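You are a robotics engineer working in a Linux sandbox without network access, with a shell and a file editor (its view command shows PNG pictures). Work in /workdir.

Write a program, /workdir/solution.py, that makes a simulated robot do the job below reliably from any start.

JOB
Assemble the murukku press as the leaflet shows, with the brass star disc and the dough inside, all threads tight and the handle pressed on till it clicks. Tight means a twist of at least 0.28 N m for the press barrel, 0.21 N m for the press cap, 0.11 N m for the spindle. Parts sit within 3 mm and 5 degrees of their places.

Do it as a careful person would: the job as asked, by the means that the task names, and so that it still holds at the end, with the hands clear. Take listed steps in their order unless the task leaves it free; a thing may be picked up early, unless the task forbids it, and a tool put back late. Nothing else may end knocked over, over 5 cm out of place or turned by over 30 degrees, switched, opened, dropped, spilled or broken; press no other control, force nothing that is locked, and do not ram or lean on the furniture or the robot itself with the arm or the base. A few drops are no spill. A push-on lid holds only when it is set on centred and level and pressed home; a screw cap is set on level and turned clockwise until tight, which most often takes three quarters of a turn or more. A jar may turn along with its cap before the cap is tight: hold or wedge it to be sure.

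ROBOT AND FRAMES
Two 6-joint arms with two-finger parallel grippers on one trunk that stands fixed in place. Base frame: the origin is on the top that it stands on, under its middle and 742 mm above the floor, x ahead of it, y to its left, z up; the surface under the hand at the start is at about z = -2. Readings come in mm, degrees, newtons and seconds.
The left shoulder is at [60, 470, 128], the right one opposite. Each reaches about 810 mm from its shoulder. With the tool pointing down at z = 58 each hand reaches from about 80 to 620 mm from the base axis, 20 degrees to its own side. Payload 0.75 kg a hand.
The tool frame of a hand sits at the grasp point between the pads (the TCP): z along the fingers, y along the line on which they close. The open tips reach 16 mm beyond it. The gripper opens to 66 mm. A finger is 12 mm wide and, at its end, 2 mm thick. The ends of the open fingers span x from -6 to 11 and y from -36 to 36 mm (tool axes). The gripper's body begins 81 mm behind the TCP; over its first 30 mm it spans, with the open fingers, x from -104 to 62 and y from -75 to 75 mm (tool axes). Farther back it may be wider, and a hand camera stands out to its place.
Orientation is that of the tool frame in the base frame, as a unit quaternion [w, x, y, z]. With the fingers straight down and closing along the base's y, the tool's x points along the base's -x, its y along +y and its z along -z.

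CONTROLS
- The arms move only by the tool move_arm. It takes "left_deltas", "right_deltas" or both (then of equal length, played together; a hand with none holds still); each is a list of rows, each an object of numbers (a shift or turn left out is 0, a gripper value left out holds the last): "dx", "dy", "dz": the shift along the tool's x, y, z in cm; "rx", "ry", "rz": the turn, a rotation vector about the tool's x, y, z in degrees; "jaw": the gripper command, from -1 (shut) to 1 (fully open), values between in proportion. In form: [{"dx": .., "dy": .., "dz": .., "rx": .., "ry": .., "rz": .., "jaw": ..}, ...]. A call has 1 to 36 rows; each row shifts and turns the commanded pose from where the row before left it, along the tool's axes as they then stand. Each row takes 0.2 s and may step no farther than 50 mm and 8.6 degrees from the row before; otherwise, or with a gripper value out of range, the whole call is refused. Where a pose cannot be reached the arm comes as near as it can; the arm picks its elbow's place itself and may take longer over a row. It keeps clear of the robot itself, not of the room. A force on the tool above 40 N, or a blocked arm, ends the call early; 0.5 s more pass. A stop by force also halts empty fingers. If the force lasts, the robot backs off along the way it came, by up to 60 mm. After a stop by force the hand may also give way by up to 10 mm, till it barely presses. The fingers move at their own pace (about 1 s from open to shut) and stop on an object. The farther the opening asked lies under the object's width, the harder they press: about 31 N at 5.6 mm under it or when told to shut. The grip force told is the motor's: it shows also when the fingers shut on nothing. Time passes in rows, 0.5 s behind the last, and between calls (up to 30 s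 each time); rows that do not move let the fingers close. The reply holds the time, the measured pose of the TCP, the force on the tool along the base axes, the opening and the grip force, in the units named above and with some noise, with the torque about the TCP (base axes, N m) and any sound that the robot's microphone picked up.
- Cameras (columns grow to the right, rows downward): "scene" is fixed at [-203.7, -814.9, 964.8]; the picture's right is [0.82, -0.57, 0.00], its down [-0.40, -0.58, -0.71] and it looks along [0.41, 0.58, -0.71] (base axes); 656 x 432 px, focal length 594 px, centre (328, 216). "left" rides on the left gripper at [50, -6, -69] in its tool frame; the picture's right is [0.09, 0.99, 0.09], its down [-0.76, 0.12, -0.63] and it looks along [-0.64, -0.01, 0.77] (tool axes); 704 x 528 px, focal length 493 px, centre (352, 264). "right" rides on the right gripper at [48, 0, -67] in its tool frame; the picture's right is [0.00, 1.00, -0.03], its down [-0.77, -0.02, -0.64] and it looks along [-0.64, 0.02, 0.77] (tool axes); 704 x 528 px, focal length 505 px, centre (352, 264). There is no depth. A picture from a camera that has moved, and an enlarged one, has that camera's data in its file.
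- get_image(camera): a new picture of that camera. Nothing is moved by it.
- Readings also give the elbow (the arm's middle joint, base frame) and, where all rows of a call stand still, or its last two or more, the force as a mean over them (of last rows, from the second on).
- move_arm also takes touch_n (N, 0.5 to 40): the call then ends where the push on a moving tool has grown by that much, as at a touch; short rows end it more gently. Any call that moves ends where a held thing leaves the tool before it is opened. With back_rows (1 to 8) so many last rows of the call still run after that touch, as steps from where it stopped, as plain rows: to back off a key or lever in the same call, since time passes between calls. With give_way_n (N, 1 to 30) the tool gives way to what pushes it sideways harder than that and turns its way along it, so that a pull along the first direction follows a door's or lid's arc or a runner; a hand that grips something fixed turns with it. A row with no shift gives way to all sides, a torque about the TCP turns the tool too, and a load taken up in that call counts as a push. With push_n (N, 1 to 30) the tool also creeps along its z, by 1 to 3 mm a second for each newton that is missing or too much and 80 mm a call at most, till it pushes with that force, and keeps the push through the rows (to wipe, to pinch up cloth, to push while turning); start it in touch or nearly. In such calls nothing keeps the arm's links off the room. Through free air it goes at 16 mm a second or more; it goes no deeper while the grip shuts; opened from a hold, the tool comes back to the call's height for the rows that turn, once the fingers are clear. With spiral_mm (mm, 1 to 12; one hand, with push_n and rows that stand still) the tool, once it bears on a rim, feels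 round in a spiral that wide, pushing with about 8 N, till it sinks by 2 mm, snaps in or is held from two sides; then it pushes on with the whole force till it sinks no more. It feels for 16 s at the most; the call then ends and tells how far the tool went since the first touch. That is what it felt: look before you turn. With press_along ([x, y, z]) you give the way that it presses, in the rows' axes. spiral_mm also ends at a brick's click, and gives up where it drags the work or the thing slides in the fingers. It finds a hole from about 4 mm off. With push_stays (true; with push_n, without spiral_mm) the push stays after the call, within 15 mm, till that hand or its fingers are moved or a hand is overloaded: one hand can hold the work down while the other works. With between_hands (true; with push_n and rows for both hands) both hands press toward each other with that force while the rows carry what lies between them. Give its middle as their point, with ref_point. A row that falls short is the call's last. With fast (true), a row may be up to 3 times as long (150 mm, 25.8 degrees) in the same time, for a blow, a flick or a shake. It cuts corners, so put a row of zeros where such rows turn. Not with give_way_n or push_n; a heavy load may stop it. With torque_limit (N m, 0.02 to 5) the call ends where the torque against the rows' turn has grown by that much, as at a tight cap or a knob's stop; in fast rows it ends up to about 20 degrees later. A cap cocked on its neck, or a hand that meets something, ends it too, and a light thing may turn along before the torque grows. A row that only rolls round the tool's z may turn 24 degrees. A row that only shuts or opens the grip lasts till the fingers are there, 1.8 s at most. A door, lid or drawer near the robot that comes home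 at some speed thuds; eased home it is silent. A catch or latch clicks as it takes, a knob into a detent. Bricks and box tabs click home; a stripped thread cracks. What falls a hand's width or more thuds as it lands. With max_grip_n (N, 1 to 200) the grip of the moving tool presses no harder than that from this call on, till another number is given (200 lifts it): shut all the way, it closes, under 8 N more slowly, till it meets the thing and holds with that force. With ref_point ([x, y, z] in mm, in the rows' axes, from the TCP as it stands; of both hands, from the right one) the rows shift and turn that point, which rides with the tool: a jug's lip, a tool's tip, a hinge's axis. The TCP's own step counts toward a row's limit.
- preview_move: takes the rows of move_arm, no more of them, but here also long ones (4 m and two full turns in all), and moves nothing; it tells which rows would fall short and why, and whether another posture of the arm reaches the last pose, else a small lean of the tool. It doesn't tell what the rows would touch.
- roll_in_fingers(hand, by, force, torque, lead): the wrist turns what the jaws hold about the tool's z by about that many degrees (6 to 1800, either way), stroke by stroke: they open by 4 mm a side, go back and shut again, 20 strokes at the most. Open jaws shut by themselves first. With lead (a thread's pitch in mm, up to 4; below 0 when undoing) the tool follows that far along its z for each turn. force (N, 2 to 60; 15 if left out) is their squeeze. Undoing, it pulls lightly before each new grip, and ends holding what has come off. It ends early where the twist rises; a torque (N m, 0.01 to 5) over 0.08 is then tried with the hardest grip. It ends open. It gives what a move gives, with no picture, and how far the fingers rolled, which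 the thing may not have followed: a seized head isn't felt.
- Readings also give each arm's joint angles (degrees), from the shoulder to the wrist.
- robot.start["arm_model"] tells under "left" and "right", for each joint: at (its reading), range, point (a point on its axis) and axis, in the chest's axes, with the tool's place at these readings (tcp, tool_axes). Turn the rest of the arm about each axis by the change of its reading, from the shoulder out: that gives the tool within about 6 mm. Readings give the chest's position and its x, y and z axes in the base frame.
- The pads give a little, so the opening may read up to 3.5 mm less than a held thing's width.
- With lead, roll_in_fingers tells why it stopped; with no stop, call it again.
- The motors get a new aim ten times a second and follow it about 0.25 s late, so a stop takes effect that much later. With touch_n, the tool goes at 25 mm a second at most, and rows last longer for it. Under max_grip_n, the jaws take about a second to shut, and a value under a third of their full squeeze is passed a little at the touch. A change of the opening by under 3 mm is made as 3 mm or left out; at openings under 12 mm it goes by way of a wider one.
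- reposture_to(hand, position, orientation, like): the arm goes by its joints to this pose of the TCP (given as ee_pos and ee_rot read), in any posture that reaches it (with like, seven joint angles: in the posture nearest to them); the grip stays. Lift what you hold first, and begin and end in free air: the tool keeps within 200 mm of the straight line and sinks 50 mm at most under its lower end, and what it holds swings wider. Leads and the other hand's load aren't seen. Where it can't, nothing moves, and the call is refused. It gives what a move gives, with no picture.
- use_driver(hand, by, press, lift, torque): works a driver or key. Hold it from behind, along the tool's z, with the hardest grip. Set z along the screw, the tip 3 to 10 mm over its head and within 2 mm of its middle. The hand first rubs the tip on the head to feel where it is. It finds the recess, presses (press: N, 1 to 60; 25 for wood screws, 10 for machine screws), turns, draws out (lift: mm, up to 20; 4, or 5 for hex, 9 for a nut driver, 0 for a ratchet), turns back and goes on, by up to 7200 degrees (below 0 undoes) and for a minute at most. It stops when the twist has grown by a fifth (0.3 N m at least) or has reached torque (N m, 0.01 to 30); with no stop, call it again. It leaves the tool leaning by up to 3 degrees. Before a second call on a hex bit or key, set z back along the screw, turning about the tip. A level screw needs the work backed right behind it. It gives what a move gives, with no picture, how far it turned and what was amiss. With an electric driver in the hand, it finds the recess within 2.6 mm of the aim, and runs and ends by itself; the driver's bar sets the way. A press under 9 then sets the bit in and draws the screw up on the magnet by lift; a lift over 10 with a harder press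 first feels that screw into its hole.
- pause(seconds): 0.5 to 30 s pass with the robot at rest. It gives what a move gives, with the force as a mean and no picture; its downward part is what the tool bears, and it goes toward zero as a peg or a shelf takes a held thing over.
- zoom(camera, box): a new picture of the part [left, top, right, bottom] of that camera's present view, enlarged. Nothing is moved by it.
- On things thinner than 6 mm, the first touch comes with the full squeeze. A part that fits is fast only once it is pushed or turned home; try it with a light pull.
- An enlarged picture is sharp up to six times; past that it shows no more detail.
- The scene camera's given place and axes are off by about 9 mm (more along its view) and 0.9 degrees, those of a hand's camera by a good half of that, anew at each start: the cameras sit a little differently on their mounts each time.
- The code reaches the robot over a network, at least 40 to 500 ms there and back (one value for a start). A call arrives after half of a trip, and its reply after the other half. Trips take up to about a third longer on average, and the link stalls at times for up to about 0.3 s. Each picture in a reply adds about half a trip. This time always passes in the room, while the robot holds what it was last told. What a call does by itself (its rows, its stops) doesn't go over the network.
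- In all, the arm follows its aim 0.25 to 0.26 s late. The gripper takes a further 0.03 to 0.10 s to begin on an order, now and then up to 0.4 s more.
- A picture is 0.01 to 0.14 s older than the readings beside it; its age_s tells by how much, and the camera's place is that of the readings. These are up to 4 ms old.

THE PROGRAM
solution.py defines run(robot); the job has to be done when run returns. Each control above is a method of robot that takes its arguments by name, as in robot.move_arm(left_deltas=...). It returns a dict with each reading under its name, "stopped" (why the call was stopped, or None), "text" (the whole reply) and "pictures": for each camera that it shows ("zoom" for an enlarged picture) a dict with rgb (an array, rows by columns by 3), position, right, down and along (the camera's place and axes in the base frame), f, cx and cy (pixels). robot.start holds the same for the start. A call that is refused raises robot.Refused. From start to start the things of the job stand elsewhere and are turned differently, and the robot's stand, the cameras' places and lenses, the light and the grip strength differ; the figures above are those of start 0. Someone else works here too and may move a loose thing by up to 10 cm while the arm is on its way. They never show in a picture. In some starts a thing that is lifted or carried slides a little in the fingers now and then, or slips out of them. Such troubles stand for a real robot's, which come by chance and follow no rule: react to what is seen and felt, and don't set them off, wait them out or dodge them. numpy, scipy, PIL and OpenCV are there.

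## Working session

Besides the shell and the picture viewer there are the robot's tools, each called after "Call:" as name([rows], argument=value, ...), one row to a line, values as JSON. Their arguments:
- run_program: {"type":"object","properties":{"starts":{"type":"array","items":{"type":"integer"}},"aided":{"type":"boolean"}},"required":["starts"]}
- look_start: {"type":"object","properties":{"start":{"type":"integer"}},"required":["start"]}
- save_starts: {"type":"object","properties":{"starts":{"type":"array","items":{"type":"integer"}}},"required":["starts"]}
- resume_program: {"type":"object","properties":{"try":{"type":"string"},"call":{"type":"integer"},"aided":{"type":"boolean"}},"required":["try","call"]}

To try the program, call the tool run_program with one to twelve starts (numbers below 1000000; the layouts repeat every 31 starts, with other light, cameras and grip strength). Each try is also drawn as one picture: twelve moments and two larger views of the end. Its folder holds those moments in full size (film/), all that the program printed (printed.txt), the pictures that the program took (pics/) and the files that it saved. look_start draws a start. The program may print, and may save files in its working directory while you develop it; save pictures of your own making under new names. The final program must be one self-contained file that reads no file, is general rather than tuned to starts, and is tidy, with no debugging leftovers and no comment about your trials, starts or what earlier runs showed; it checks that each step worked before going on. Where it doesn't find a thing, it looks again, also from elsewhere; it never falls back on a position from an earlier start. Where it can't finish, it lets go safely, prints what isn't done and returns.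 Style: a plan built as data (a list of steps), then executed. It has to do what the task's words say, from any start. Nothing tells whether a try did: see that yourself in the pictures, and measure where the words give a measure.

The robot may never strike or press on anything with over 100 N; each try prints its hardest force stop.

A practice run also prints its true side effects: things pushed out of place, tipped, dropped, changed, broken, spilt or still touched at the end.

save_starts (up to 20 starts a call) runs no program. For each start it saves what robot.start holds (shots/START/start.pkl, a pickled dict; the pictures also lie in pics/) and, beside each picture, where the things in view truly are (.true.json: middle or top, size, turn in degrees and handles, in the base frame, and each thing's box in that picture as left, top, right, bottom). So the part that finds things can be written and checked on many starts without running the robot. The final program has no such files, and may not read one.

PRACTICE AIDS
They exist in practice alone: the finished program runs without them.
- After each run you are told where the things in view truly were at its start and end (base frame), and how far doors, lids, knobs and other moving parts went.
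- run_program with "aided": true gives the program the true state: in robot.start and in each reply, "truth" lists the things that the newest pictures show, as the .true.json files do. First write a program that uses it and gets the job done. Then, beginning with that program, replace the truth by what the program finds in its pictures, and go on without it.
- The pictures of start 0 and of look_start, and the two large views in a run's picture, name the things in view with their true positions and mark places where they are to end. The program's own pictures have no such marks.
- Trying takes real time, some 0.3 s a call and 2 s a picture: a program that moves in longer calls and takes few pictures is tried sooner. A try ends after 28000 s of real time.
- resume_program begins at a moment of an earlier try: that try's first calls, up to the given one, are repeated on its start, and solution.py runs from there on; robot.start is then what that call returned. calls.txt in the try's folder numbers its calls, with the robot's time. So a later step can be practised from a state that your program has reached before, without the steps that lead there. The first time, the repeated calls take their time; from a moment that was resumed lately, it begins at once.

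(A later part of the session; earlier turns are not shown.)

```bash
cd /workdir && grep "  TR\|STROKE\|=====\|INSPECT\|heard" runs/078_start108/log.txt | tail -60 | sed 's/\[1[0-9][0-9], -[0-9]*, /[/g' | cut -c1-170
```

```text
  TR rest roll -3 z 265.1 tw -0.03 spi [178] y125 t0 | cap [144] y-80 t0 | bar [97] y47 t0
  TR rest roll -3 z 265.2 tw -0.06 spi [178] y125 t0 | cap [144] y-80 t0 | bar [97] y47 t0
  TR rest roll -3 z 265.2 tw -0.06 spi [178] y125 t0 | cap [144] y-80 t0 | bar [97] y47 t0
  TR rest roll -3 z 265.2 tw -0.05 spi [178] y125 t0 | cap [144] y-80 t0 | bar [97] y47 t0
  TR rest roll -3 z 265.2 tw -0.02 spi [178] y125 t0 | cap [144] y-80 t0 | bar [97] y47 t0
  TR rest roll -3 z 265.2 tw -0.06 spi [178] y125 t0 | cap [144] y-80 t0 | bar [97] y47 t0
  TR rest roll -3 z 265.2 tw -0.02 spi [178] y125 t0 | cap [144] y-80 t0 | bar [97] y47 t0
  TR rest roll -3 z 265.2 tw -0.03 spi [178] y125 t0 | cap [144] y-80 t0 | bar [97] y47 t0
  TR rest roll -3 z 265.3 tw -0.04 spi [178] y125 t0 | cap [144] y-80 t0 | bar [97] y47 t0
  TR rest roll -3 z 265.3 tw -0.04 spi [178] y125 t0 | cap [144] y-80 t0 | bar [97] y47 t0
===== AGAIN
  TR a roll -168 z 213.5 tw -0.02 spi [178] y125 t0 | cap [144] y-80 t0 | bar [97] y47 t0
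  TR a roll -165 z 213.0 tw 0.04 spi [178] y125 t0 | cap [144] y-80 t0 | bar [97] y47 t0
  TR a roll -138 z 209.0 tw 0.26 spi [177] y123 t0 | cap [143] y-82 t0 | bar [97] y46 t0
  TR a roll -132 z 208.1 tw 0.30 spi [177] y122 t0 | cap [144] y-82 t0 | bar [97] y46 t0
  STROKE 3 -165..-132 [167.64 -83.16 210.24] [-0.01 -1.02 -2.15] 21.6 m-.03 m-.06 m-.06 m-.05 m-.02 m-.06 m-.02 m-.03 m-.04 m-.04 m.04 m.03 m.02 m.05 .26 m.11 .30
  INSPECT spindle proud -0.89 tilt 0.4 [166.58 -85.25 132.62] moved [-0.95 -1.83] vs truth (array([-4.04, -2.19,  0.61]), 0) tripod yaw -23.0
  TR rest roll -3 z 267.7 tw 0.01 spi [178] y123 t0 | cap [144] y-82 t0 | bar [97] y46 t0
  TR rest roll -3 z 267.7 tw 0.03 spi [178] y123 t0 | cap [144] y-82 t0 | bar [97] y46 t0
  TR rest roll -3 z 267.7 tw 0.02 spi [178] y123 t0 | cap [144] y-82 t0 | bar [97] y46 t0
  TR rest roll -3 z 267.7 tw 0.04 spi [178] y123 t0 | cap [144] y-82 t0 | bar [97] y46 t0
  TR rest roll -3 z 267.7 tw 0.06 spi [178] y123 t0 | cap [144] y-82 t0 | bar [97] y46 t0
===== AGAIN harder
  TR a roll -154 z 215.6 tw -0.05 spi [178] y123 t0 | cap [144] y-82 t0 | bar [97] y46 t0
  TR a roll -151 z 214.8 tw 0.02 spi [178] y123 t0 | cap [144] y-82 t0 | bar [97] y46 t0
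  TR a roll -125 z 210.8 tw 0.23 spi [177] y122 t0 | cap [143] y-82 t0 | bar [97] y46 t0
  TR a roll -96 z 209.5 tw 0.24 spi [177] y121 t0 | cap [143] y-84 t0 | bar [97] y44 t0
  TR a roll -69 z 209.4 tw 0.33 spi [178] y115 t0 | cap [144] y-89 t0 | bar [97] y39 t0
  TR a roll -62 z 207.7 tw 0.33 spi [178] y111 t0 | cap [144] y-93 t0 | bar [97] y35 t0
  STROKE 0 -151..-62 [167.53 -87.66 212.28] [-5.15  0.1  -4.56] 21.6 m.01 m.03 m.02 m.04 m.06 m-.00 m.03 m.07 m.04 .23 .24 .33 .33
  TR a roll -150 z 208.7 tw 0.01 spi [178] y111 t0 | cap [144] y-93 t0 | bar [97] y35 t0
  TR a roll -124 z 212.0 tw 0.21 spi [177] y110 t0 | cap [143] y-94 t0 | bar [97] y34 t0
  TR a roll -97 z 210.5 tw 0.36 spi [177] y110 t0 | cap [143] y-94 t0 | bar [97] y34 t0
  STROKE 0 -151..-97 [160.24 -87.6  214.3 ] [-3.89  0.6  -3.85] 21.6 .21 .36
  TR a roll -156 z 212.6 tw -0.03 spi [178] y110 t0 | cap [144] y-94 t0 | bar [97] y33 t0
  TR a roll -131 z 212.1 tw 0.31 spi [177] y107 t0 | cap [143] y-97 t0 | bar [97] y31 t0
  TR a roll -124 z 211.1 tw 0.25 spi [177] y107 t0 | cap [143] y-97 t0 | bar [97] y31 t0
  TR a roll -96 z 209.7 tw 0.28 spi [177] y106 t0 | cap [144] y-99 t0 | bar [97] y29 t0
  STROKE 0 -157..-96 [161.92 -87.14 214.53] [-2.59  0.99 -4.79] 21.6 .31 .25 .28
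  TR a roll -156 z 212.4 tw -0.04 spi [178] y106 t0 | cap [144] y-99 t0 | bar [97] y29 t0
  INSPECT spindle proud -1.30 tilt 0.6 [165.48 -85.81 132.22] moved [ 0.91 -0.33] vs truth (array([-2.96, -1.58,  0.22]), 0) tripod yaw -38.0
  TR rest roll -3 z 266.0 tw 0.01 spi [178] y106 t0 | cap [144] y-99 t0 | bar [97] y29 t0
  TR rest roll -3 z 266.0 tw -0.02 spi [178] y106 t0 | cap [144] y-99 t0 | bar [97] y29 t0
  TR rest roll -3 z 266.0 tw 0.02 spi [178] y106 t0 | cap [144] y-99 t0 | bar [97] y29 t0
  TR rest roll -3 z 266.0 tw 0.03 spi [178] y106 t0 | cap [144] y-99 t0 | bar [97] y29 t0
  TR rest roll -3 z 266.0 tw -0.04 spi [178] y106 t0 | cap [144] y-99 t0 | bar [97] y29 t0
```

```bash
cd /workdir && ls && ls runs | tail -20 && wc -l src/*.py && cat src/i_plan.py
```

```text
dev
pics
runs
shots
solution.py
src
start0
tmp
tools
075_start143
075_start144
075_start145
075_start146
075_start147
075_start148
076_start149
076_start150
076_start151
076_start152
076_start153
076_start154
076_start155
076_start156
076_start157
076_start158
076_start159
076_start160
077_start108
078_start108
   129 src/a_head.py
   245 src/b_shapes.py
   241 src/c_vision.py
   445 src/d_arm.py
   304 src/e_world.py
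    86 src/f_site.py
   339 src/g_rig.py
   293 src/h_steps.py
    70 src/i_plan.py
    42 src/kin0.py
    90 src/vis0.py
  2284 total


# ---------------------------------------------------------------------- plan

DISC_JOINT = Joint(DISC, TRIPOD, entry=2, off_centre=2.0, depth=0, loose=65.25, home=65.25, play=3.5)
BARREL_JOINT = Joint(BARREL, TRIPOD, entry=0.3, off_centre=1.4, depth=2, loose=75.5, home=68.3, taper=2.0, play=2.5,
                     lean=1.8, pitch=2.0, tight=0.28)
DOUGH_JOINT = Joint(DOUGH, BARREL, entry=6, off_centre=0, depth=35, loose=68.1, home=68.1, play=14.0, lean=20.0,
                    falls=True)
PISTON_JOINT = Joint(PISTON, BARREL, entry=4, off_centre=0, depth=24, loose=128.0, home=128.0, play=4.0)
CAP_JOINT = Joint(CAP, BARREL, entry=2, off_centre=1.5, depth=0.5, loose=153.0, home=147.5, lean=2.0, tries=1,
                  pitch=2.0, tight=0.21)
SPINDLE_JOINT = Joint(SPINDLE, CAP, entry=2.5, off_centre=0, depth=3.5, loose=170.5, home=150.3, play=3.0,
                      turn=310, pitch=5.0, tight=0.11, press=7.5)
HANDLE_JOINT = Joint(HANDLE, SPINDLE, entry=3, off_centre=0, depth=9, loose=236.5, home=235.3, play=4.0, lean=8.0)

PLAN = [
    ("find the parts", find_parts),
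    ("stand the tripod within reach", stand_tripod, (BARREL_JOINT, HANDLE_JOINT)),
    ("lay the star disc into the ring", set_on, DISC_JOINT),
    ("set the barrel into the ring", set_on, BARREL_JOINT),
    ("screw the barrel tight", screw_home, BARREL_JOINT),
    ("put the dough into the barrel", set_on, DOUGH_JOINT),
    ("lay the piston on the dough", set_on, PISTON_JOINT),
    ("set the cap on the barrel", set_on, CAP_JOINT),
    ("screw the cap tight", screw_home, CAP_JOINT),
    ("set the spindle into the cap", set_on, SPINDLE_JOINT),
    ("screw the spindle tight", screw_home, SPINDLE_JOINT),
    ("set the handle on the spindle", set_on, HANDLE_JOINT),
    ("press the handle on till it clicks", press_home, HANDLE_JOINT),
    ("take the hands clear", clear_hands),
]
ATTEMPTS = 8


def carry_out(robot, rig, number):
    """Try a step until its own check passes; returns whether it did."""
    name, action, *arguments = PLAN[number]
    for _ in range(ATTEMPTS):
        try:
            action(rig, *arguments)
            return True
        except (Failure, robot.Refused) as trouble:
            print(f"{name}: {trouble}")
            with suppress(Failure, robot.Refused):
                rig.recover()
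            if isinstance(trouble, Undone) and not carry_out(robot, rig, number - 1):
                break
    return False


def give_up(robot, rig):
    """Put back what is held, and take the hands clear."""
    arm = rig.working
    with suppress(Failure, robot.Refused):
        if arm.load:
            rig.put_aside(arm)
    with suppress(Failure, robot.Refused):
        arm.set_opening(FULL_OPENING)
        clear_hands(rig)


def run(robot):
    rig = Rig(robot)
    for number in range(len(PLAN)):
        if not carry_out(robot, rig, number):
            give_up(robot, rig)
            print("Not done: " + "; ".join(name for name, *_ in PLAN[number:]))
            return
    print("The press is assembled.")
```

```bash
cd /workdir && cat src/h_steps.py
```

```text
# --------------------------------------------------------------------- steps

GRIPS = {
    TRIPOD: Grip(68.5, 7.2, 11, tuple(a for a in range(0, 360, 15) if 20 < a % 120 < 100),
                 ahead=3.2, aside=32.5, lean=20),
    DISC: Grip(1.3, 55.0, 12, ahead=5.5, lean=13, sink=3.0),
    BARREL: Grip(63.0, 56.0, 12, lean=20),
    DOUGH: Grip(43.0, 43.0, 12, lean=27, force=4.0, give=11.0),
    PISTON: Grip(11.0, 17.8, 8),
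    CAP: Grip(16.0, 27.9, 20, range(30, 360, 60), ahead=0.5),
    SPINDLE: Grip(71.0, 23.6, 20, ahead=0.5),
    HANDLE: Grip(3.0, 21.4, 20, range(0, 360, 180), ahead=3.2),
}
FEELING = np.array([(x, y, 0) for x, y in product(np.arange(-3.5, 3.6, 0.25), repeat=2)])  # where a mouth may be


@dataclass(frozen=True)
class Joint:
    """How a part goes onto the press; heights are above the table, at scale 1."""
    part: Part
    base: Part              # the part on or in whose mouth it is set
    entry: float            # it has found the mouth once it has sunk this far,
    off_centre: float       # or if it rests this near the mouth's middle
    depth: float            # how far it is lowered before it is let go
    loose: float            # its height once it is let go
    home: float             # its height in the finished press
    taper: float = 0.0      # by how much off_centre shrinks for each mm that the part rests too high
    play: float = 2.0       # how far it may seem to be from its heights
    lean: float = 5.0       # how far it may seem to lean
    falls: bool = False     # whether it falls freely to its place, so that it has to hang over the middle
    tries: int = 10         # how often the mouth is felt for before it is looked at anew
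    turn: float = 0.0       # how far it is screwed in before it is let go
    pitch: float = 0.0
    tight: float = 0.0      # N m
    press: float = 5.0      # the force that keeps the tripod from turning along


def find_parts(rig):
    """Find all parts, and calibrate the arms on them."""
    world = rig.world

    def missing():
        return [part for part in PARTS if part not in world.current]

    overview = []
    for arm in rig.arms:
        rig.employ(arm)
        for view in SURVEY:
            arm.move(rig.mirrored(arm, *view))
            overview.append(arm.look())
        arm.mount = fit_camera_mount(overview[-len(SURVEY):], arm.mount, arm.opening)
        for picture in overview[-len(SURVEY):]:
            world.observe(arm.adopt(picture, picture.q), missing())
    for picture in overview:
        picture.camera = nudged(picture.arm.camera_at(picture.q)[0], picture.slack)
        world.observe(picture, missing())
    for arm in rig.arms:
        for part in missing():
            with suppress(Failure):
                rig.search(rig.employ(arm), part, rig.mirrored(arm, *SURVEY[0])[:3, 3])
    if missing():
        raise Failure("not to be seen: " + ", ".join(part.name for part in missing()))
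    world.fixtures = world.current[SPINDLE].at + HOLDER
    rig.room = table_room(world, overview)


def stand_tripod(rig, joints):
    """Stand the tripod where the arms reach the joints with ease."""
    world = rig.world
    reaches = []
    for joint in joints:
        grip, seat = GRIPS[joint.part], pose((0, 0, world.table + world.scale * (joint.loose + joint.depth)))
        arm = rig.left if grip.lean else rig.right
        reaches.append((arm, arm.reach_with(grip.tool_poses(seat @ spun(-grip.headings[0]), world.scale)[0])))
    arm = rig.working if rig.working.load else rig.pick(TRIPOD, GRIPS[TRIPOD])
    site = best_site(world, rig.room, reaches)
    site = min((site @ spun(a) for a in (0, 120, 240)), key=lambda T: arm.effort(T @ inverse(arm.load.pose)))
    rig.site = site[:3, 3]
    rig.put_down(arm, site)
    rig.inspect(TRIPOD, 0.0, rig.site)
    if flat_distance(world.current[TRIPOD].at, rig.site) > 8 or tilt_of(world.current[TRIPOD].pose) > 2:
        raise Failure("the tripod does not stand where it should")


def likeliest_shift(misses):
    """How far from where it was seen a mouth most likely is, given the shifts at which it was missed."""
    chance = np.exp(-np.linalg.norm(FEELING, axis=1))
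    for miss in misses:
        chance *= 1 - 0.85 * np.exp(-np.linalg.norm((FEELING - miss)[:, :2], axis=1) ** 4)
    return FEELING[chance.argmax()]


def offer(rig, arm, joint):
    """Bring the load to the mouth of its base, and feel it in."""
    world, load = rig.world, arm.load
    rig.look_at_press(arm, joint.base)
    if not rig.press_stands_at(rig.site):
        raise Failure("the press has been moved")
    mouth, depth, landings = world.top_of(joint.base), world.scale * joint.depth, []

    def aimed(shift=0):
        return load.tool_for(mouth + shift, arm.outward(mouth) + joint.turn / 2)

    def offset():
        return apply(arm.tool, load.foot) - mouth

    def mouth_seen():
        return world.track(arm.look(), joint.base, mouth)

    rig.hover(arm, joint.base, aimed())
    for _ in range(joint.tries):
        shift = likeliest_shift(landings)
        for _ in range(3):
            arm.move(raised(aimed(shift), 8), 5)
            arm.settle(aimed(shift), load.foot, (0.6, 2.0, 0.8), above=6.0)
            believed, mouth = offset(), mouth_seen()
            if np.linalg.norm(offset() - believed) < 1:
                break
        if load.doubtful:
            raise Failure(f"the {joint.part.name} sits askew in the fingers")
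        arm.dip(load.foot, offset()[2] + min(depth, joint.entry + 2), 2.0 if depth else 0.0)
        if joint.off_centre:
            mouth = mouth_seen()
        landings.append(offset())
        rim = max(0, np.median(landings, axis=0)[2] - 0.8)
        if joint.turn:
            arm.roll(joint.turn, 15)
            mouth = mouth_seen()
        proud = offset()[2] - rim
        if proud < -joint.entry or np.hypot(*offset()[:2]) < joint.off_centre - joint.taper * proud:
            if depth > 20:
                arm.move(raised(aimed(shift), 12 - depth), 3)
            if joint.depth > joint.entry + 2:
                arm.move(raised(aimed(shift), -depth), 3, touching=True)
            if joint.falls:
                arm.settle(raised(aimed(), -depth), load.middle, (0.5, 3.0, 0.8))
            return
        arm.roll(-joint.turn, 15)
        arm.lift(4 - offset()[2])
    load.doubtful |= joint.tries > 1
    raise Failure(f"the {joint.part.name} does not find its place on the {joint.base.name}")


def upside_down(world, joint):
    """A toppled barrel's ends look alike, but the wrong one sinks into the ring past the thread."""
    halfway = world.table + world.scale * (joint.loose + joint.home) / 2
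    sunk = joint.part is BARREL and BARREL in world.mounted and 0 < halfway - world.current[BARREL].at[2] < 8
    return sunk and any(placement.part is BARREL and placement.toppled for placement in world.placements)


def sits_right(rig, joint, turns):
    """Whether the part is seen to sit on its base, with the camera turned by these angles."""
    world, mouth = rig.world, rig.world.top_of(joint.base)
    try:
        proud = rig.inspect(joint.part, joint.loose, mouth, turns)
    except Missing:
        world.expect_dropped(joint.part, mouth)
        return False
    lowest = (joint.home - joint.loose) / 2 if joint.pitch else -joint.play
    return tilt_of(world.current[joint.part].pose) < joint.lean and lowest < proud < joint.play + 1


def set_on(rig, joint):
    """Take a part from where it lies, set it on the press and let go."""
    world, part, grip = rig.world, joint.part, GRIPS[joint.part]
    at_press = part in world.current and flat_distance(world.current[part].at, world.current[joint.base].at) < 35
    if at_press and sits_right(rig, joint, (50, 0)):
        return
    rig.slide_press(rig.site)
    if upside_down(world, joint):
        rig.turn_over(part, grip)
    if (load := rig.working.load) and (load.doubtful or load.grip is not grip):
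        rig.put_aside(rig.working)
    if not rig.working.load:
        arm = rig.arm_for(part, grip)
        seen_by = [sighting.picture.arm for sighting in world.current[joint.base].sightings]
        if arm not in seen_by and part not in world.mounted:
            rig.look_at_press(arm, joint.base)
        rig.pick(part, grip)
    offer(rig, rig.working, joint)
    rig.release(rig.working, grip)
    if not sits_right(rig, joint, (0, 50) if joint.pitch else (0,)):
        raise Failure(f"the {part.name} does not sit right")


def make_sure_of(rig, part):
    """Look at the part that tops the press, unless it has been seen since it was last handled."""
    world = rig.world
    try:
        if not world.current[part].sightings:
            rig.inspect(part, world.mounted[part], world.current[part].at, (0, 50))
    except Missing as trouble:
        raise Undone(f"the {part.name} has come off") from trouble


def turn_to_stop(arm, joint, friction, signs):
    """Turn clockwise while the wrist can and the hand follows the thread, or up to the second sign that it is tight.

    A sign is a twist well over tight; returns how many there have been in all.
    """
    step, gripped, expected, enough = 28, arm.opening, arm.tool[:3, 3], friction + 1.3 * joint.tight
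    while signs < 2 and arm.rolled + step < ROLL_RANGE:
        arm.roll(step, 15)
        twist, expected = arm.twist(), expected - joint.pitch * step / 360 * UP
        if twist > enough:
            signs += 2 if twist > enough + 0.1 or arm.twist(0.6) > enough else 1
        if arm.opening < gripped - 1.2 or np.linalg.norm(arm.tool[:3, 3] - expected) > 3.5:
            break
        step = 7 if twist > friction + 0.7 * joint.tight else 28
    return signs


def screw_home(rig, joint):
    """Screw a part on, stroke by stroke, until it is tight."""
    world, part, arm = rig.world, joint.part, rig.employ(rig.right)
    grip = replace(GRIPS[part], ahead=0.5, lean=0.0)
    make_sure_of(rig, part)
    rig.slide_press(rig.site)
    seen, home = world.current[part], world.table + world.scale * joint.home
    axis, yaw, turns_left = apply(seen.pose, world.scale * grip.level * UP), seen.yaw, (seen.at[2] - home) / joint.pitch

    def placed():
        return pose((*axis[:2], home + joint.pitch * max(0, turns_left)), (0, 0, yaw))

    def wound_back():
        """The grasp that leaves the wrist the longest stroke, and the wrist's turn in it."""
        grasps = grip.tool_poses(placed(), world.scale)
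        turns = [(T, arm.handedness * q[5]) for T in grasps if (q := arm.joints_for(T)) is not None]
        if not turns:
            raise Failure("the press is out of reach")
        return min(turns, key=lambda option: (option[1] + ROLL_RANGE - 6) % 360)

    arm.set_opening(grip.opening(world.scale))
    rig.reach_round(arm, part, wound_back()[0], (0.8, 1.2, 0.8))
    arm.roll(-3, 3)
    arm.roll(3, 3)
    friction, signs = np.mean([arm.twist(0.5) for _ in range(4)]), 0
    world.expect_press(axis)
    for _ in range(int(1.5 * max(0, turns_left)) + 3):
        rig.close_on(arm, part, grip)
        start, first, free = arm.rolled, arm.tool[:3, 3], arm.aim - arm.drive * arm.lag
        arm.command([free + share * arm.pressing(joint.press) for share in (0.5, 1)])
        signs = turn_to_stop(arm, joint, friction, signs)
        axis, yaw = (first + arm.tool[:3, 3]) / 2, heading_of(arm.tool) - grip.headings[0]
        turns_left -= (arm.rolled - start) / 360
        world.mounted[part] = (placed()[2, 3] - world.table) / world.scale
        arm.relax()
        rig.release(arm, grip)
        if signs > 1:
            break
        axis = world.between_fingers(arm.look(), part, placed())
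        grasp, turn = wound_back()
        arm.roll(turn - arm.rolled, 20)
        arm.settle(grasp, within=(1.2, 1.5, 1.0))
    proud = rig.inspect(part, joint.home, axis)
    if not signs and turns_left < -1.8:
        raise Undone(f"the {part.name} has missed its thread")
    if signs < 2 or proud > joint.play:
        raise Failure(f"the {part.name} is not screwed home")


def press_home(rig, joint):
    """Press on the middle of a part with the shut fingers, harder and harder until it clicks."""
    world, part, arm = rig.world, joint.part, rig.employ(rig.right)
    make_sure_of(rig, part)
    top = world.top_of(part)
    T = arm.eased(pointing_down(top, arm.outward(top)) @ pose(-FINGERTIP))
    arm.set_opening(0)
    for forces in ((8, 12, 16, 20), (10, 28), (10, 38)):
        if arm.clicked:
            break
        rig.hover(arm, part, T)
        arm.move(raised(T, 5), 5)
        arm.settle(T, within=(0.8, 1.5, 0.8), above=3.0)
        arm.dip(FINGERTIP, arm.tool[2, 3] - T[2, 3] + 1, 3.0)
        with suppress(Stopped):
            for force in forces:
                upright = arm.joints_for(at_height(T, arm.tool[2, 3]), arm.q)
                arm.command([upright - arm.sag + arm.pressing(force) - arm.lag * ELBOW] * 3)
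                if arm.clicked:
                    break
        arm.relax()
    rig.travel(arm, T)
    arm.set_opening(FULL_OPENING)
    proud = rig.inspect(part, joint.home, top)
    if not arm.clicked or proud > joint.play:
        raise Failure(f"the {part.name} has not clicked home")


def clear_hands(rig):
    rig.employ(None)
```

```bash
cd /workdir && cat src/d_arm.py
```

```text
# ---------------------------------------------------------------------- arms

JOINTS = [0, 1, 3, 4, 5, 6]                                     # the readings that are real joints
FRICTION_LAG = np.array([0.10, 0.9, 0.45, 0.15, 0.25, 0.15])    # how far each joint trails its aim
JERK = np.array([0.03, 0.08, 0.06, 0.25, 0.3, 0.15])            # how far each joint may miss a small step
STIFFNESS = np.array([0.75, 4.6, 4.0, 1.36, 0.65, 0.24])        # N m per degree
SHOULDER, ELBOW, ROLL = np.eye(6)[[1, 2, 5]]
ROLL_RANGE = 171.0
MOST_LEVEL = 110.0  # the least angle between the fingers and straight up
ELBOW_ROOM = 85.0   # how far the elbow may swing out behind the shoulder, where a wall may be
SPAN = 535.0        # from shoulder to wrist; beyond it the joints' friction reads as a force near the robot's limit
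# Expected size of an arm's errors: joint offsets, base shift and tilt, camera shift and turn.
ERROR_SPREAD = np.array([1.5, 0.5, 0.6, 3, 3, 3, 5, 5, 2, 0.25, 0.25, 0.3, 0.2, 0.3, 0.2, 0.2, 0.2])


@dataclass(frozen=True)
class Grip:
    """How a part is held; lengths on the part are at scale 1."""
    level: float                            # height of the fingers' ends on the part
    width: float
    spare: float                            # how much wider the fingers open round it
    headings: tuple = range(0, 360, 15)     # those that suit the part's shape
    ahead: float = 2.5                      # place of the part's axis along the tool's x
    aside: float = 0.0                      # how far beside its axis the part is taken
    behind: float = 0.0                     # and how far short of it
    lean: float = 0.0                       # how far the fingers point ahead, for more reach
    sink: float = 0.0                       # how much lower the fingers go, unless they touch down
    force: float = 200.0
    give: float = 3.5                       # how much narrower it may read when it is squeezed

    def opening(self, scale):
        return min(FULL_OPENING, scale * self.width + self.spare)

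    def fits(self, opening, scale):
        return scale * self.width - self.give < opening < 1.15 * scale * self.width + 1

    def aslant(self, lean):
        """A grip that can hold the part both standing and lying."""
        return replace(self, lean=lean, behind=-5 * np.sin(lean * RAD))

    def tool_poses(self, placed, scale):
        hand = pose(turn=(0, -self.lean, 0)) @ pose((-self.ahead, 0, -FINGERTIP[2]))
        point = scale * np.array([-self.behind, self.aside, self.level])
        return [placed @ spun(heading) @ pointing_down(point, facing) @ hand
                for heading in self.headings for facing in ((0, 180) if self.aside else (0,))]


@dataclass(eq=False)
class Load:
    """A part in the fingers."""
    part: Part
    grip: Grip
    scale: float
    pose: np.ndarray        # in the tool frame
    doubtful: bool = False  # whether it may sit otherwise than that

    @property
    def foot(self):
        return self.pose[:3, 3]

    @property
    def middle(self):
        return apply(self.pose, self.scale * self.part.height / 2 * UP)

    @property
    def cloud(self):
        return apply(self.pose, self.scale * self.part.cloud)

    def shape(self, opening):
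        """What the part looks like between fingers this far apart."""
        if self.part is DOUGH:
            across, squash = self.pose[1, :3], 1 - opening / (self.scale * self.grip.width)
            return replace(DOUGH, warp=np.eye(3) - np.clip(squash, 0, 0.3) * np.outer(across, across))
        return AS_HELD.get(self.part, self.part)

    def tool_for(self, at, heading):
        """The tool pose that holds the part upright at this point."""
        T = inverse(self.pose)
        return pose(at) @ spun(heading - heading_of(T)) @ T


class Arm:
    """One arm: its calibrated kinematics, and moves that make up for its soft joints."""

    def __init__(self, robot, side):
        self.robot, self.side = robot, side
        model = robot.start["arm_model"][side]
        chest = np.array(robot.start["chest position"], float)
        self.home = np.array(model["at"], float)[JOINTS]
        self.limits = np.array(model["range"], float)[JOINTS]
        self.hinges = np.array(model["point"], float)[JOINTS] + chest
        self.axes = unit(np.array(model["axis"], float)[JOINTS])
        self.home_pose = pose_from_axes(model["tcp"] + chest, model["tool_axes"])
        self.shoulder = self.hinges[1]
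        self.wrist = apply(inverse(self.home_pose), self.hinges[4])
        self.handedness = np.sign(self.axes[5] @ self.home_pose[:3, 2])
        self.errors = np.zeros(len(ERROR_SPREAD))
        self.aim = self.home.copy()     # the joint angles last commanded
        self.commanded = self.home_pose
        self.sag = np.zeros(6)          # how far each joint rests beside its aim
        self.lag = FRICTION_LAG.copy()
        self.stuck = np.zeros(6, bool)
        self.drive = np.zeros(6)        # the way that each joint was last driven
        self.load = None
        self.clicked = False
        self.take_readings(robot.start)
        self.first_picture = Picture(robot.start["pictures"][side])
        self.mount = inverse(self.tool) @ self.first_picture.camera

    # kinematics

    def chain(self, q):
        """Tool pose, hinge axes and hinge points at the joint angles q."""
        T, axes, hinges = np.eye(4), [], []
        for axis, hinge, angle in zip(self.axes, self.hinges, q - self.home):
            axes.append(T[:3, :3] @ axis)
            hinges.append(apply(T, hinge))
            turn = pose(turn=axis * angle)
            turn[:3, 3] = hinge - turn[:3, :3] @ hinge
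            T = T @ turn
        return T @ self.home_pose, np.array(axes), np.array(hinges)

    def true_chain(self, q):
        """The same for readings q, corrected by the calibration."""
        foot = self.hinges[0]
        base = pose(foot + self.errors[6:9], (*self.errors[9:11], 0)) @ pose(-foot)
        T, axes, hinges = self.chain(q + self.errors[:6])
        return base @ T, axes @ base[:3, :3].T, apply(base, hinges)

    @property
    def tool(self):
        return self.true_chain(self.q)[0]

    @property
    def rolled(self):
        """How far the wrist stands turned clockwise, seen from above."""
        return self.handedness * self.q[5]

    @property
    def cloud(self):
        """Points on the hand and its load, in the tool frame."""
        return np.concatenate([hand_cloud(self.opening)] + ([self.load.cloud] if self.load else []))

    @property
    def camera_mount(self):
        return pose(FINGERTIP + self.errors[11:14], self.errors[14:17]) @ pose(-FINGERTIP) @ self.mount

    def camera_at(self, q):
        """The camera's pose, and how it is nudged by each of the arm's errors."""
        tool, axes, hinges = self.true_chain(q)
        camera = tool @ self.camera_mount
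        eye, tool_axes = camera[:3, 3], tool[:3, :3].T
        return camera, np.hstack([
            hinge_steps(axes, hinges, eye), slide_steps(np.eye(3)), hinge_steps(np.eye(3)[:2], hinges[0], eye),
            slide_steps(tool_axes), hinge_steps(tool_axes, apply(tool, FINGERTIP), eye)])

    def span(self, T):
        return np.linalg.norm(apply(T, self.wrist) - self.shoulder)

    def elbow_out(self, T):
        """How far the elbow stands behind the shoulder at this tool pose."""
        (upper, fore), span = np.linalg.norm(self.hinges[[1, 4]] - self.hinges[2], axis=1), self.span(T)
        spread = np.arccos(min(1, (upper ** 2 + span ** 2 - fore ** 2) / (2 * upper * span)))
        return upper * np.sin(spread - np.arccos((apply(T, self.wrist) - self.shoulder)[2] / span))

    def eased(self, target):
        """The target, leaned about the fingertips as far as the arm needs to be neither stretched nor folded."""
        axis = toward(self.outward(target[:3, 3]) + (90 if self.span(target) < SPAN else -90))
        for lean in range(45):
            T = nudged(target @ pose(FINGERTIP), np.r_[0, 0, 0, lean * axis]) @ pose(-FINGERTIP)
            if self.span(T) < SPAN and self.elbow_out(T) < ELBOW_ROOM or tilt_of(T) < min(135, tilt_of(target) - 0.5):
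                break
        return T

    def joints_for(self, target, q=None):
        """Readings at which the tool truly is at target; None if it is out of reach."""
        if q is None:
            out = self.outward(target[:3, 3])
            q = np.array([out * self.axes[0][2], 15, 80, 0, 85, self.handedness * wrapped(out - heading_of(target))])
        for _ in range(25):
            T, axes, hinges = self.true_chain(q)
            miss = difference(target, T)
            if abs(miss).max() < 1e-3:
                inside = np.all(q > self.limits[:, 0] + (2, 2, 12, 2, 2, 2)) and np.all(q < self.limits[:, 1] - 1.5)
                return q if inside else None
            step = np.linalg.lstsq(hinge_steps(axes, hinges, T[:3, 3]), miss, rcond=None)[0]
            q = q + step * min(1, 20 / abs(step).max())
        return None

    def reaches(self, target):
        return self.joints_for(target) is not None

    def reach_with(self, T):
        """How far from the shoulder the origin may lie for this tool pose, which heads along x."""
        ahead, _, height = apply(T, self.wrist)
        return np.sqrt(SPAN ** 2 - (height - self.shoulder[2]) ** 2) - ahead

    def effort(self, T):
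        """How awkward a tool pose is, by stretching or folding the arm and by straightening or turning the wrist."""
        q = self.joints_for(T)
        if q is None or abs(q[5]) > ROLL_RANGE - 20 or tilt_of(T) < MOST_LEVEL:
            return np.inf
        elbow = self.elbow_out(T)
        excess = [self.span(T) + 15 - SPAN, elbow, elbow + 15 - ELBOW_ROOM, 20 - q[4], q[4] - 110]
        return np.maximum(0, excess) @ (0.5, 0.1, 1, 2, 5) + abs(q[5] - self.q[5]) / 50 + abs(q[5]) / 40

    def outward(self, point):
        """The heading at which the wrist is unrolled above this point."""
        return bearing(point - self.shoulder)

    # readings

    def take_readings(self, reply):
        self.reply = reply
        w, x, y, z = self.reading("ee_rot")
        told = pose(self.reading("ee_pos"), Rotation.from_quat([x, y, z, w]).as_rotvec(degrees=True))
        q = self.reading("joint angles")[JOINTS]
        T, axes, hinges = self.chain(q)
        trust = np.array([0.5, 0.5, 0.5, 0.8, 0.8, 0.8])
        rows = np.r_[hinge_steps(axes, hinges, T[:3, 3]) * trust[:, None], np.eye(6)]
        self.q = q + np.linalg.lstsq(rows, np.r_[difference(told, T) * trust, np.zeros(6)], rcond=None)[0]
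        self.opening = float(self.reading("opening"))
        self.clicked |= bool(re.search(r"heard:.*(snap|click)", reply["text"]))
        return reply

    def reading(self, name):
        return np.array(self.reply[f"{self.side}_{name}"], float)

    # moves

    def send(self, rows, **options):
        """Play rows; if they are stopped or fall short, the hand's present pose becomes the commanded one."""
        reply = self.take_readings(self.robot.move_arm(**{f"{self.side}_deltas": rows}, **options))
        fell_short = "out of reach" in reply["text"]
        if fell_short:
            with suppress(self.robot.Refused):
                self.robot.reposture_to(hand=self.side, position=self.reading("ee_pos").tolist(),
                                        orientation=self.reading("ee_rot").tolist(),
                                        like=self.reading("joint angles").tolist())
        if fell_short or reply["stopped"]:
            self.aim, self.commanded, self.drive = self.q.copy(), self.chain(self.q)[0], np.zeros(6)
            raise Stopped(reply["stopped"] or f"the {self.side} hand has fallen short")

    def command(self, aims):
        """Send the joints these aims, one after the other."""
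        rows = []
        for aim in aims:
            goal = self.chain(aim)[0]
            step = difference(inverse(self.commanded) @ goal, np.eye(4))
            count = int(max(np.linalg.norm(step[:3]) / 48, np.linalg.norm(step[3:]) / 8.4)) + 1
            for left in range(count, 0, -1):
                rows.append(self.row(difference(inverse(self.commanded) @ goal, np.eye(4)) / left))
        self.aim = aims[-1]
        for first in range(0, len(rows), 36):
            self.send(rows[first:first + 36])

    def row(self, step):
        """A row for this step in the tool's axes, rounded as the robot rounds it."""
        values = np.round(np.r_[step[:3] / 10, step[3:]], 2)
        self.commanded = self.commanded @ pose(values[:3] * 10, values[3:])
        return dict(zip(("dx", "dy", "dz", "rx", "ry", "rz"), map(float, values)))

    def follow(self, poses, touching=False):
        """Take the tool through the poses, each joint's aim leading it by its friction lag."""
        path = [self.q]
        for T in poses:
            path.append(self.joints_for(T, path[-1]))
            if path[-1] is None:
                raise Failure(f"the {self.side} hand cannot reach {np.round(T[:3, 3])}")
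        aims = []
        for last, q in zip(path, path[1:]):
            self.drive = np.clip(self.drive + (q - last) / 0.1, -1, 1)
            count = int(abs(q[2] - last[2]) / np.interp(q[2], (50, 80), (3, 10))) + 1
            aims.extend(np.linspace(last, q, count + 1)[1:] - self.sag + self.drive * self.lag)
        self.command(aims)
        if not touching:
            self.learn(0.8 * np.clip(path[-1] - self.q, -3, 3))

    def learn(self, short):
        """From now on lead the joints by so much more, as long as they keep their direction."""
        lag = np.clip(self.lag + 0.5 * short * self.drive, 0.6 * FRICTION_LAG, 1.6 * FRICTION_LAG)
        self.sag -= short - (lag - self.lag) * self.drive
        self.lag = lag

    def line_to(self, target, pace):
        """Poses along a straight move, pace mm apart, turned as the joints' own way there turns the tool."""
        start, goal = self.tool[:3, 3], self.joints_for(target)
        if goal is None:
            raise Failure(f"the {self.side} hand cannot reach {np.round(target[:3, 3])}")

        def passing(share):
            T = self.true_chain(self.q + share * (goal - self.q))[0]
            return pose(start + share * (target[:3, 3] - start) - T[:3, 3]) @ T

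        rate = 10 * difference(passing(0.55), passing(0.45))
        count = int(max(np.linalg.norm(rate[:3]) / pace, np.linalg.norm(rate[3:]) / 7)) + 1
        shares = np.cumsum(np.r_[0.4, np.ones(count - 1), 0.4, 0.2])
        return [passing(share) for share in shares / shares[-1]]

    def move(self, target, pace=30.0, touching=False):
        self.follow(self.line_to(target, pace), touching)

    def settle(self, target, point=FINGERTIP, within=(0.5, 1.0, 0.8), above=0.0):
        """Bring a point of the tool to its place, within (sideways mm, height mm, degrees).

        With above, it stays that much higher, where the shoulder alone would swing it to its place.
        """
        care = 1 / np.array([within[0], within[0], within[1], within[2], within[2], 2.0])
        held_up = 0
        for attempt in range(25):
            T, axes, hinges = self.true_chain(self.q)
            rates = hinge_steps(axes, hinges, apply(T, point))
            beside_swing = np.diag(care)
            beside_swing[:2, 2] = -care[:2] * rates[:2, 1] / rates[2, 1]
            miss = beside_swing @ difference(target @ pose(point), T @ pose(point))
            miss[2] += care[2] * above
            if max(np.hypot(*miss[:2]), abs(miss[2]), np.hypot(*miss[3:5])) < max(1, attempt / 10):
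                return
            held_up = held_up + 1 if miss[2] < -1 - 1.5 * care[2] else 0
            if held_up > 3 or np.any(abs(self.aim + self.sag - self.q) > 2 * FRICTION_LAG + 3 / STIFFNESS.clip(2)):
                break
            self.jog(self.fewest_joints_step(beside_swing @ rates, miss))
        self.relax()

    def jog(self, step):
        """Move some joints a little; one that turns back first takes up its lag."""
        before, way = self.q, np.sign(step)
        drive = np.where(way, way, self.drive.clip(-0.7, 0.7))
        stride = np.where(self.stuck, way * np.maximum(abs(step) / 2, 0.2 * FRICTION_LAG), 0.8 * step)
        change = (drive - self.drive) * self.lag + stride
        self.drive = drive
        self.command([self.aim + change / 2, self.aim + change])
        self.stuck = (self.q - before) * way < np.minimum(0.06, abs(step) / 2)
        self.learn(0.7 * (self.aim - self.q + self.sag - drive * self.lag) * abs(way) * ~self.stuck)

    @staticmethod
    def fewest_joints_step(rates, miss):
        """A joint step that cancels miss; joints move in jerks, so it spares those it can."""
        jerk = np.square(rates * JERK).sum(0)
        best = np.inf, None
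        for used in product((False, True), repeat=6):
            used = np.array(used)
            step = np.zeros(6)
            step[used] = np.linalg.lstsq(rates[:, used], miss, rcond=None)[0]
            left = np.square(rates @ step - miss).sum()
            if left < max(0.6, 0.2 * miss @ miss):
                best = min(best, (left + jerk[used].sum(), step), key=lambda option: option[0])
        return best[1]

    def dip(self, point, depth, force):
        """Lower a point of the tool by the shoulder alone, the elbow braced against what it meets."""
        lever = flat_distance(apply(self.tool, point), self.shoulder)
        drive = SHOULDER + 0.5 * ELBOW
        braced = self.aim + (drive - self.drive) * self.lag
        self.drive = drive
        swing = depth / lever / RAD + force * lever / 1000 / STIFFNESS[1]
        self.command([(self.aim + braced) / 2,
                      *(braced + angle * SHOULDER for angle in np.linspace(0, swing, int(abs(swing) / 0.2) + 2))])

    def lift(self, height):
        """Raise the tool by at least this much, by the shoulder alone."""
        goal = self.tool[2, 3] + height
        self.relax()
        for _ in range(6):
            if self.tool[2, 3] < goal:
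                self.jog(-0.7 * SHOULDER)

    def pressing(self, force):
        """How far the aims of shoulder and elbow have to lead for the tool to press down with force."""
        T, axes, hinges = self.true_chain(self.q)
        torques = np.cross(axes, (T[:3, 3] - hinges) / 1000) @ (-force * UP)
        return (torques / STIFFNESS + np.sign(torques) * self.lag) * (SHOULDER + ELBOW)

    def relax(self):
        """Stop pressing on anything."""
        self.drive = np.zeros(6)
        self.command([self.q - self.sag] * 2)

    def roll(self, angle, pace):
        """Turn the wrist alone, clockwise as seen from above."""
        if not angle:
            return
        count = int(abs(angle) / pace) + 1
        rows = [self.row(np.r_[np.zeros(5), angle / count]) for _ in range(count)]
        self.aim = self.aim + self.handedness * count * rows[0]["rz"] * ROLL
        self.drive[5] = self.handedness * np.sign(angle)
        self.send(rows)

    def twist(self, seconds=0.0):
        """The wrist's clockwise torque, friction included, as last read or after a pause."""
        if seconds:
            self.take_readings(self.robot.pause(seconds=seconds))
        return -float(self.reading("ft_torque") @ self.chain(self.q)[0][:3, 2])

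    def set_opening(self, opening, force=200.0):
        """Move the fingers, and wait until they are there or squeeze something."""
        jaw = float(np.clip(2 * opening / FULL_OPENING - 1, -1, 1))
        for _ in range(5):
            with suppress(Stopped):
                self.send([{"jaw": jaw}, {"jaw": jaw}], max_grip_n=force)
            squeezing = self.opening > opening and self.reading("grip_force") > min(10, 0.7 * force)
            if squeezing or abs(self.opening - opening) < 3:
                return

    # the camera

    def look(self):
        """A new picture, in which the load is measured and masked out."""
        picture = self.adopt(Picture(self.robot.get_image(camera=self.side)["pictures"][self.side]), self.q)
        if self.load:
            self.measure_load(picture)
            picture.block(apply(self.tool, self.load.cloud))
        return picture

    def adopt(self, picture, q):
        """Give a picture the camera's pose at the readings q, and mask the fingers out."""
        picture.arm, picture.q, picture.slack = self, q.copy(), np.zeros(6)
        picture.camera, picture.blocked = self.camera_at(q)[0], np.zeros_like(picture.blocked)
        fingers = picture.camera @ inverse(self.mount)
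        for side in (1, -1):
            picture.block(apply(fingers, np.r_[finger_section(self.opening, side, 0),
                                               finger_section(self.opening, side, 60)]))
        return picture

    def measure_load(self, picture):
        """Refit the load's pose in the fingers."""
        load, spread = self.load, (2, 0.6, 2, 2, 2, 5)
        shape = load.shape(self.opening)
        camera, picture.camera = picture.camera, self.camera_mount
        fine = 0.7 * picture.pixels_per_mm(apply(load.pose, load.scale * shape.height * UP))
        best = fit_outline(picture, shape.outline, load.pose, load.scale, spread, [fine] * 4)
        for cant, swing, ahead, down in product((0, 8, -8), (0, 7, -7, 14, -14, 21, -21), (0, 5, -5), (0, 5, -5, 10)):
            slide = pose(FINGERTIP + (ahead, 0, down), (cant, swing, 0)) @ pose(-FINGERTIP)
            fit = fit_part(picture, shape, slide @ load.pose, load.scale, spread)
            to_beat = max(best.quality + 0.03 if best else 0, 0.78 if cant or swing else 0)
            if fit and fit.quality > to_beat:
                best = fit
            if best and best.quality > SURE_FIT:
                break
        picture.camera = camera
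        load.doubtful = not best or best.quality < 0.68 - load.part.faint / 2
        if not load.doubtful:
            load.pose = best.pose
```

```bash
cd /workdir && cat dev/deep.py dev/deep2.py; cat tools/build.py; ls dev tools; cat tools/show.sh
```

```text
_roll0 = Arm.roll
def _tl(arm, tag):
    T = arm.robot.truth
    log('  TR', tag, 'roll %.0f z %.1f tw %.2f' % (arm.rolled, arm.tool[2, 3], -float(arm.reading("ft_torque") @ arm.chain(arm.q)[0][:3, 2])), ' | '.join('%s %s y%s t%s' % (n[:3], T[TN[n]]['centre'], T[TN[n]]['yaw'], T[TN[n]]['tilt']) for n in ('spindle', 'cap', 'piston', 'dough', 'barrel', 'star disc') if TN[n] in T).replace('.0', ''))
def _rl(self, angle, pace):
    self.robot.truth.clear()
    r = _roll0(self, angle, pace)
    if angle < -100:
        for c in ('scene', 'right'): self.robot.get_image(camera=c)
    _tl(self, 'a'); return r
Arm.roll = _rl
def script(rig):
    arm = rig.right
    arm.robot.get_image(camera='scene')
    carry_out(arm.robot, rig, 10)
    log('===== AGAIN harder')
    with suppress(Failure): screw_home(rig, replace(SPINDLE_JOINT, tight=0.35))
    arm.robot.get_image(camera='scene'); _tl(arm, 'end')

_roll0 = Arm.roll
def _tl(arm, tag):
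    T = arm.robot.truth
    log('  TR', tag, 'roll %.0f z %.1f tw %.2f' % (arm.rolled, arm.tool[2, 3], -float(arm.reading("ft_torque") @ arm.chain(arm.q)[0][:3, 2])), ' | '.join('%s %s y%s t%s' % (n[:3], T[TN[n]]['centre'], T[TN[n]]['yaw'], T[TN[n]]['tilt']) for n in ('spindle', 'cap', 'piston', 'dough', 'barrel', 'star disc') if TN[n] in T).replace('.0', ''))
def _rl(self, angle, pace):
    self.robot.truth.clear()
    r = _roll0(self, angle, pace)
    if angle < -100:
        for c in ('scene', 'right'): self.robot.get_image(camera=c)
    _tl(self, 'a'); return r
Arm.roll = _rl
def script(rig):
    arm = rig.right
    for k in range(10):
        arm.robot.truth.clear()
        if k % 3 == 0: arm.robot.get_image(camera='scene'); arm.robot.get_image(camera='right')
        arm.twist(0.5 + 0.013 * k); _tl(arm, 'rest')
    log('===== AGAIN')
    with suppress(Failure): screw_home(rig, SPINDLE_JOINT)
    for k in range(5):
        arm.twist(0.5 + 0.013 * k); _tl(arm, 'rest')
    log('===== AGAIN harder')
    with suppress(Failure): screw_home(rig, replace(SPINDLE_JOINT, tight=0.35))
    arm.robot.get_image(camera='scene')
    for k in range(5):
        arm.twist(0.5 + 0.013 * k); _tl(arm, 'rest')
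import sys,glob
# build.py final | build.py dev [ck=GLOB] [stop=N] [script=FILE]
src=''.join(open(f).read() for f in sorted(glob.glob('/workdir/src/[a-j]_*.py')))
if sys.argv[1]=='final': out=src.rstrip()+'\n'
else:
    o=dict(a.split('=') for a in sys.argv[2:])
    import os,re
    ck={}
    for g in (o['ck'].split(',') if 'ck' in o else []):
        f=glob.glob('/workdir/runs/'+g)[0]; n=int(re.search(r'ck_(\d+)',f)[1])
        ck[[float(l.split()[1]) for l in open(os.path.dirname(f)+'/calls.txt') if l.split()[0]==str(n)][0]]=f
    out=src+f'\nRESUME={ck!r}\nSTOP={o.get("stop",99)}\n'+open('/workdir/tools/devtail.py').read()+(open(o['script']).read() if 'script' in o else '')
    print(ck)
compile(out,'solution.py','exec');open('/workdir/solution.py','w').write(out)
dev:
deep.py
deep2.py
drop.py
drop2.py
drop3.py
glide.py
lib2.py
mast.py
p1.py
s1.py
s10.py
s11.py
s12.py
s2.py
s3.py
s4.py
s5.py
s6.py
s7.py
s8.py
s9.py
short.py
sunk.py
t1.py
t2.py
tight.py

tools:
ba0.py
ba1.py
build.py
ck.py
common.py
cover.py
cover2.py
depths.py
devtail.py
discpic.py
doughoff.py
ed.py
errm.py
fing.py
geo.py
insp.py
land.py
landings.py
layouts.py
leantest.py
lib.py
loads.py
montage.py
offline.py
openings.py
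ov.py
ovs.sh
phantom.py
pic.py
plot.py
raw.py
sab.py
shapefit.py
show.sh
slips.py
stiff.py
truths.py
#!/bin/bash
# show.sh RUN_startN FROMSTEP [calls] : log from a step on
f=$(ls -d /workdir/runs/$1)/log.txt
sed -n "/^===== ${2:-0} /,/^===== ${TO:-99} /p" $f | grep -v "^   #.*\(get_image\|zoom\)" | grep -v "^  File\|^    [a-z~^]\|^     \|^Traceback" | { if [ -z "$3" ]; then grep -v "^   #.*[^']$" ; else cat; fi; } | sed "s/move_a {'\(left\|right\)_deltas': /mv /; s/ sag \[.*//; s/ slack \[[^]]*\]//; s/array//; s/  */ /g; s/\[ /[/g; s/ 0\./ ./g; s/-0\./-./g" | cut -c1-${W:-200}
```

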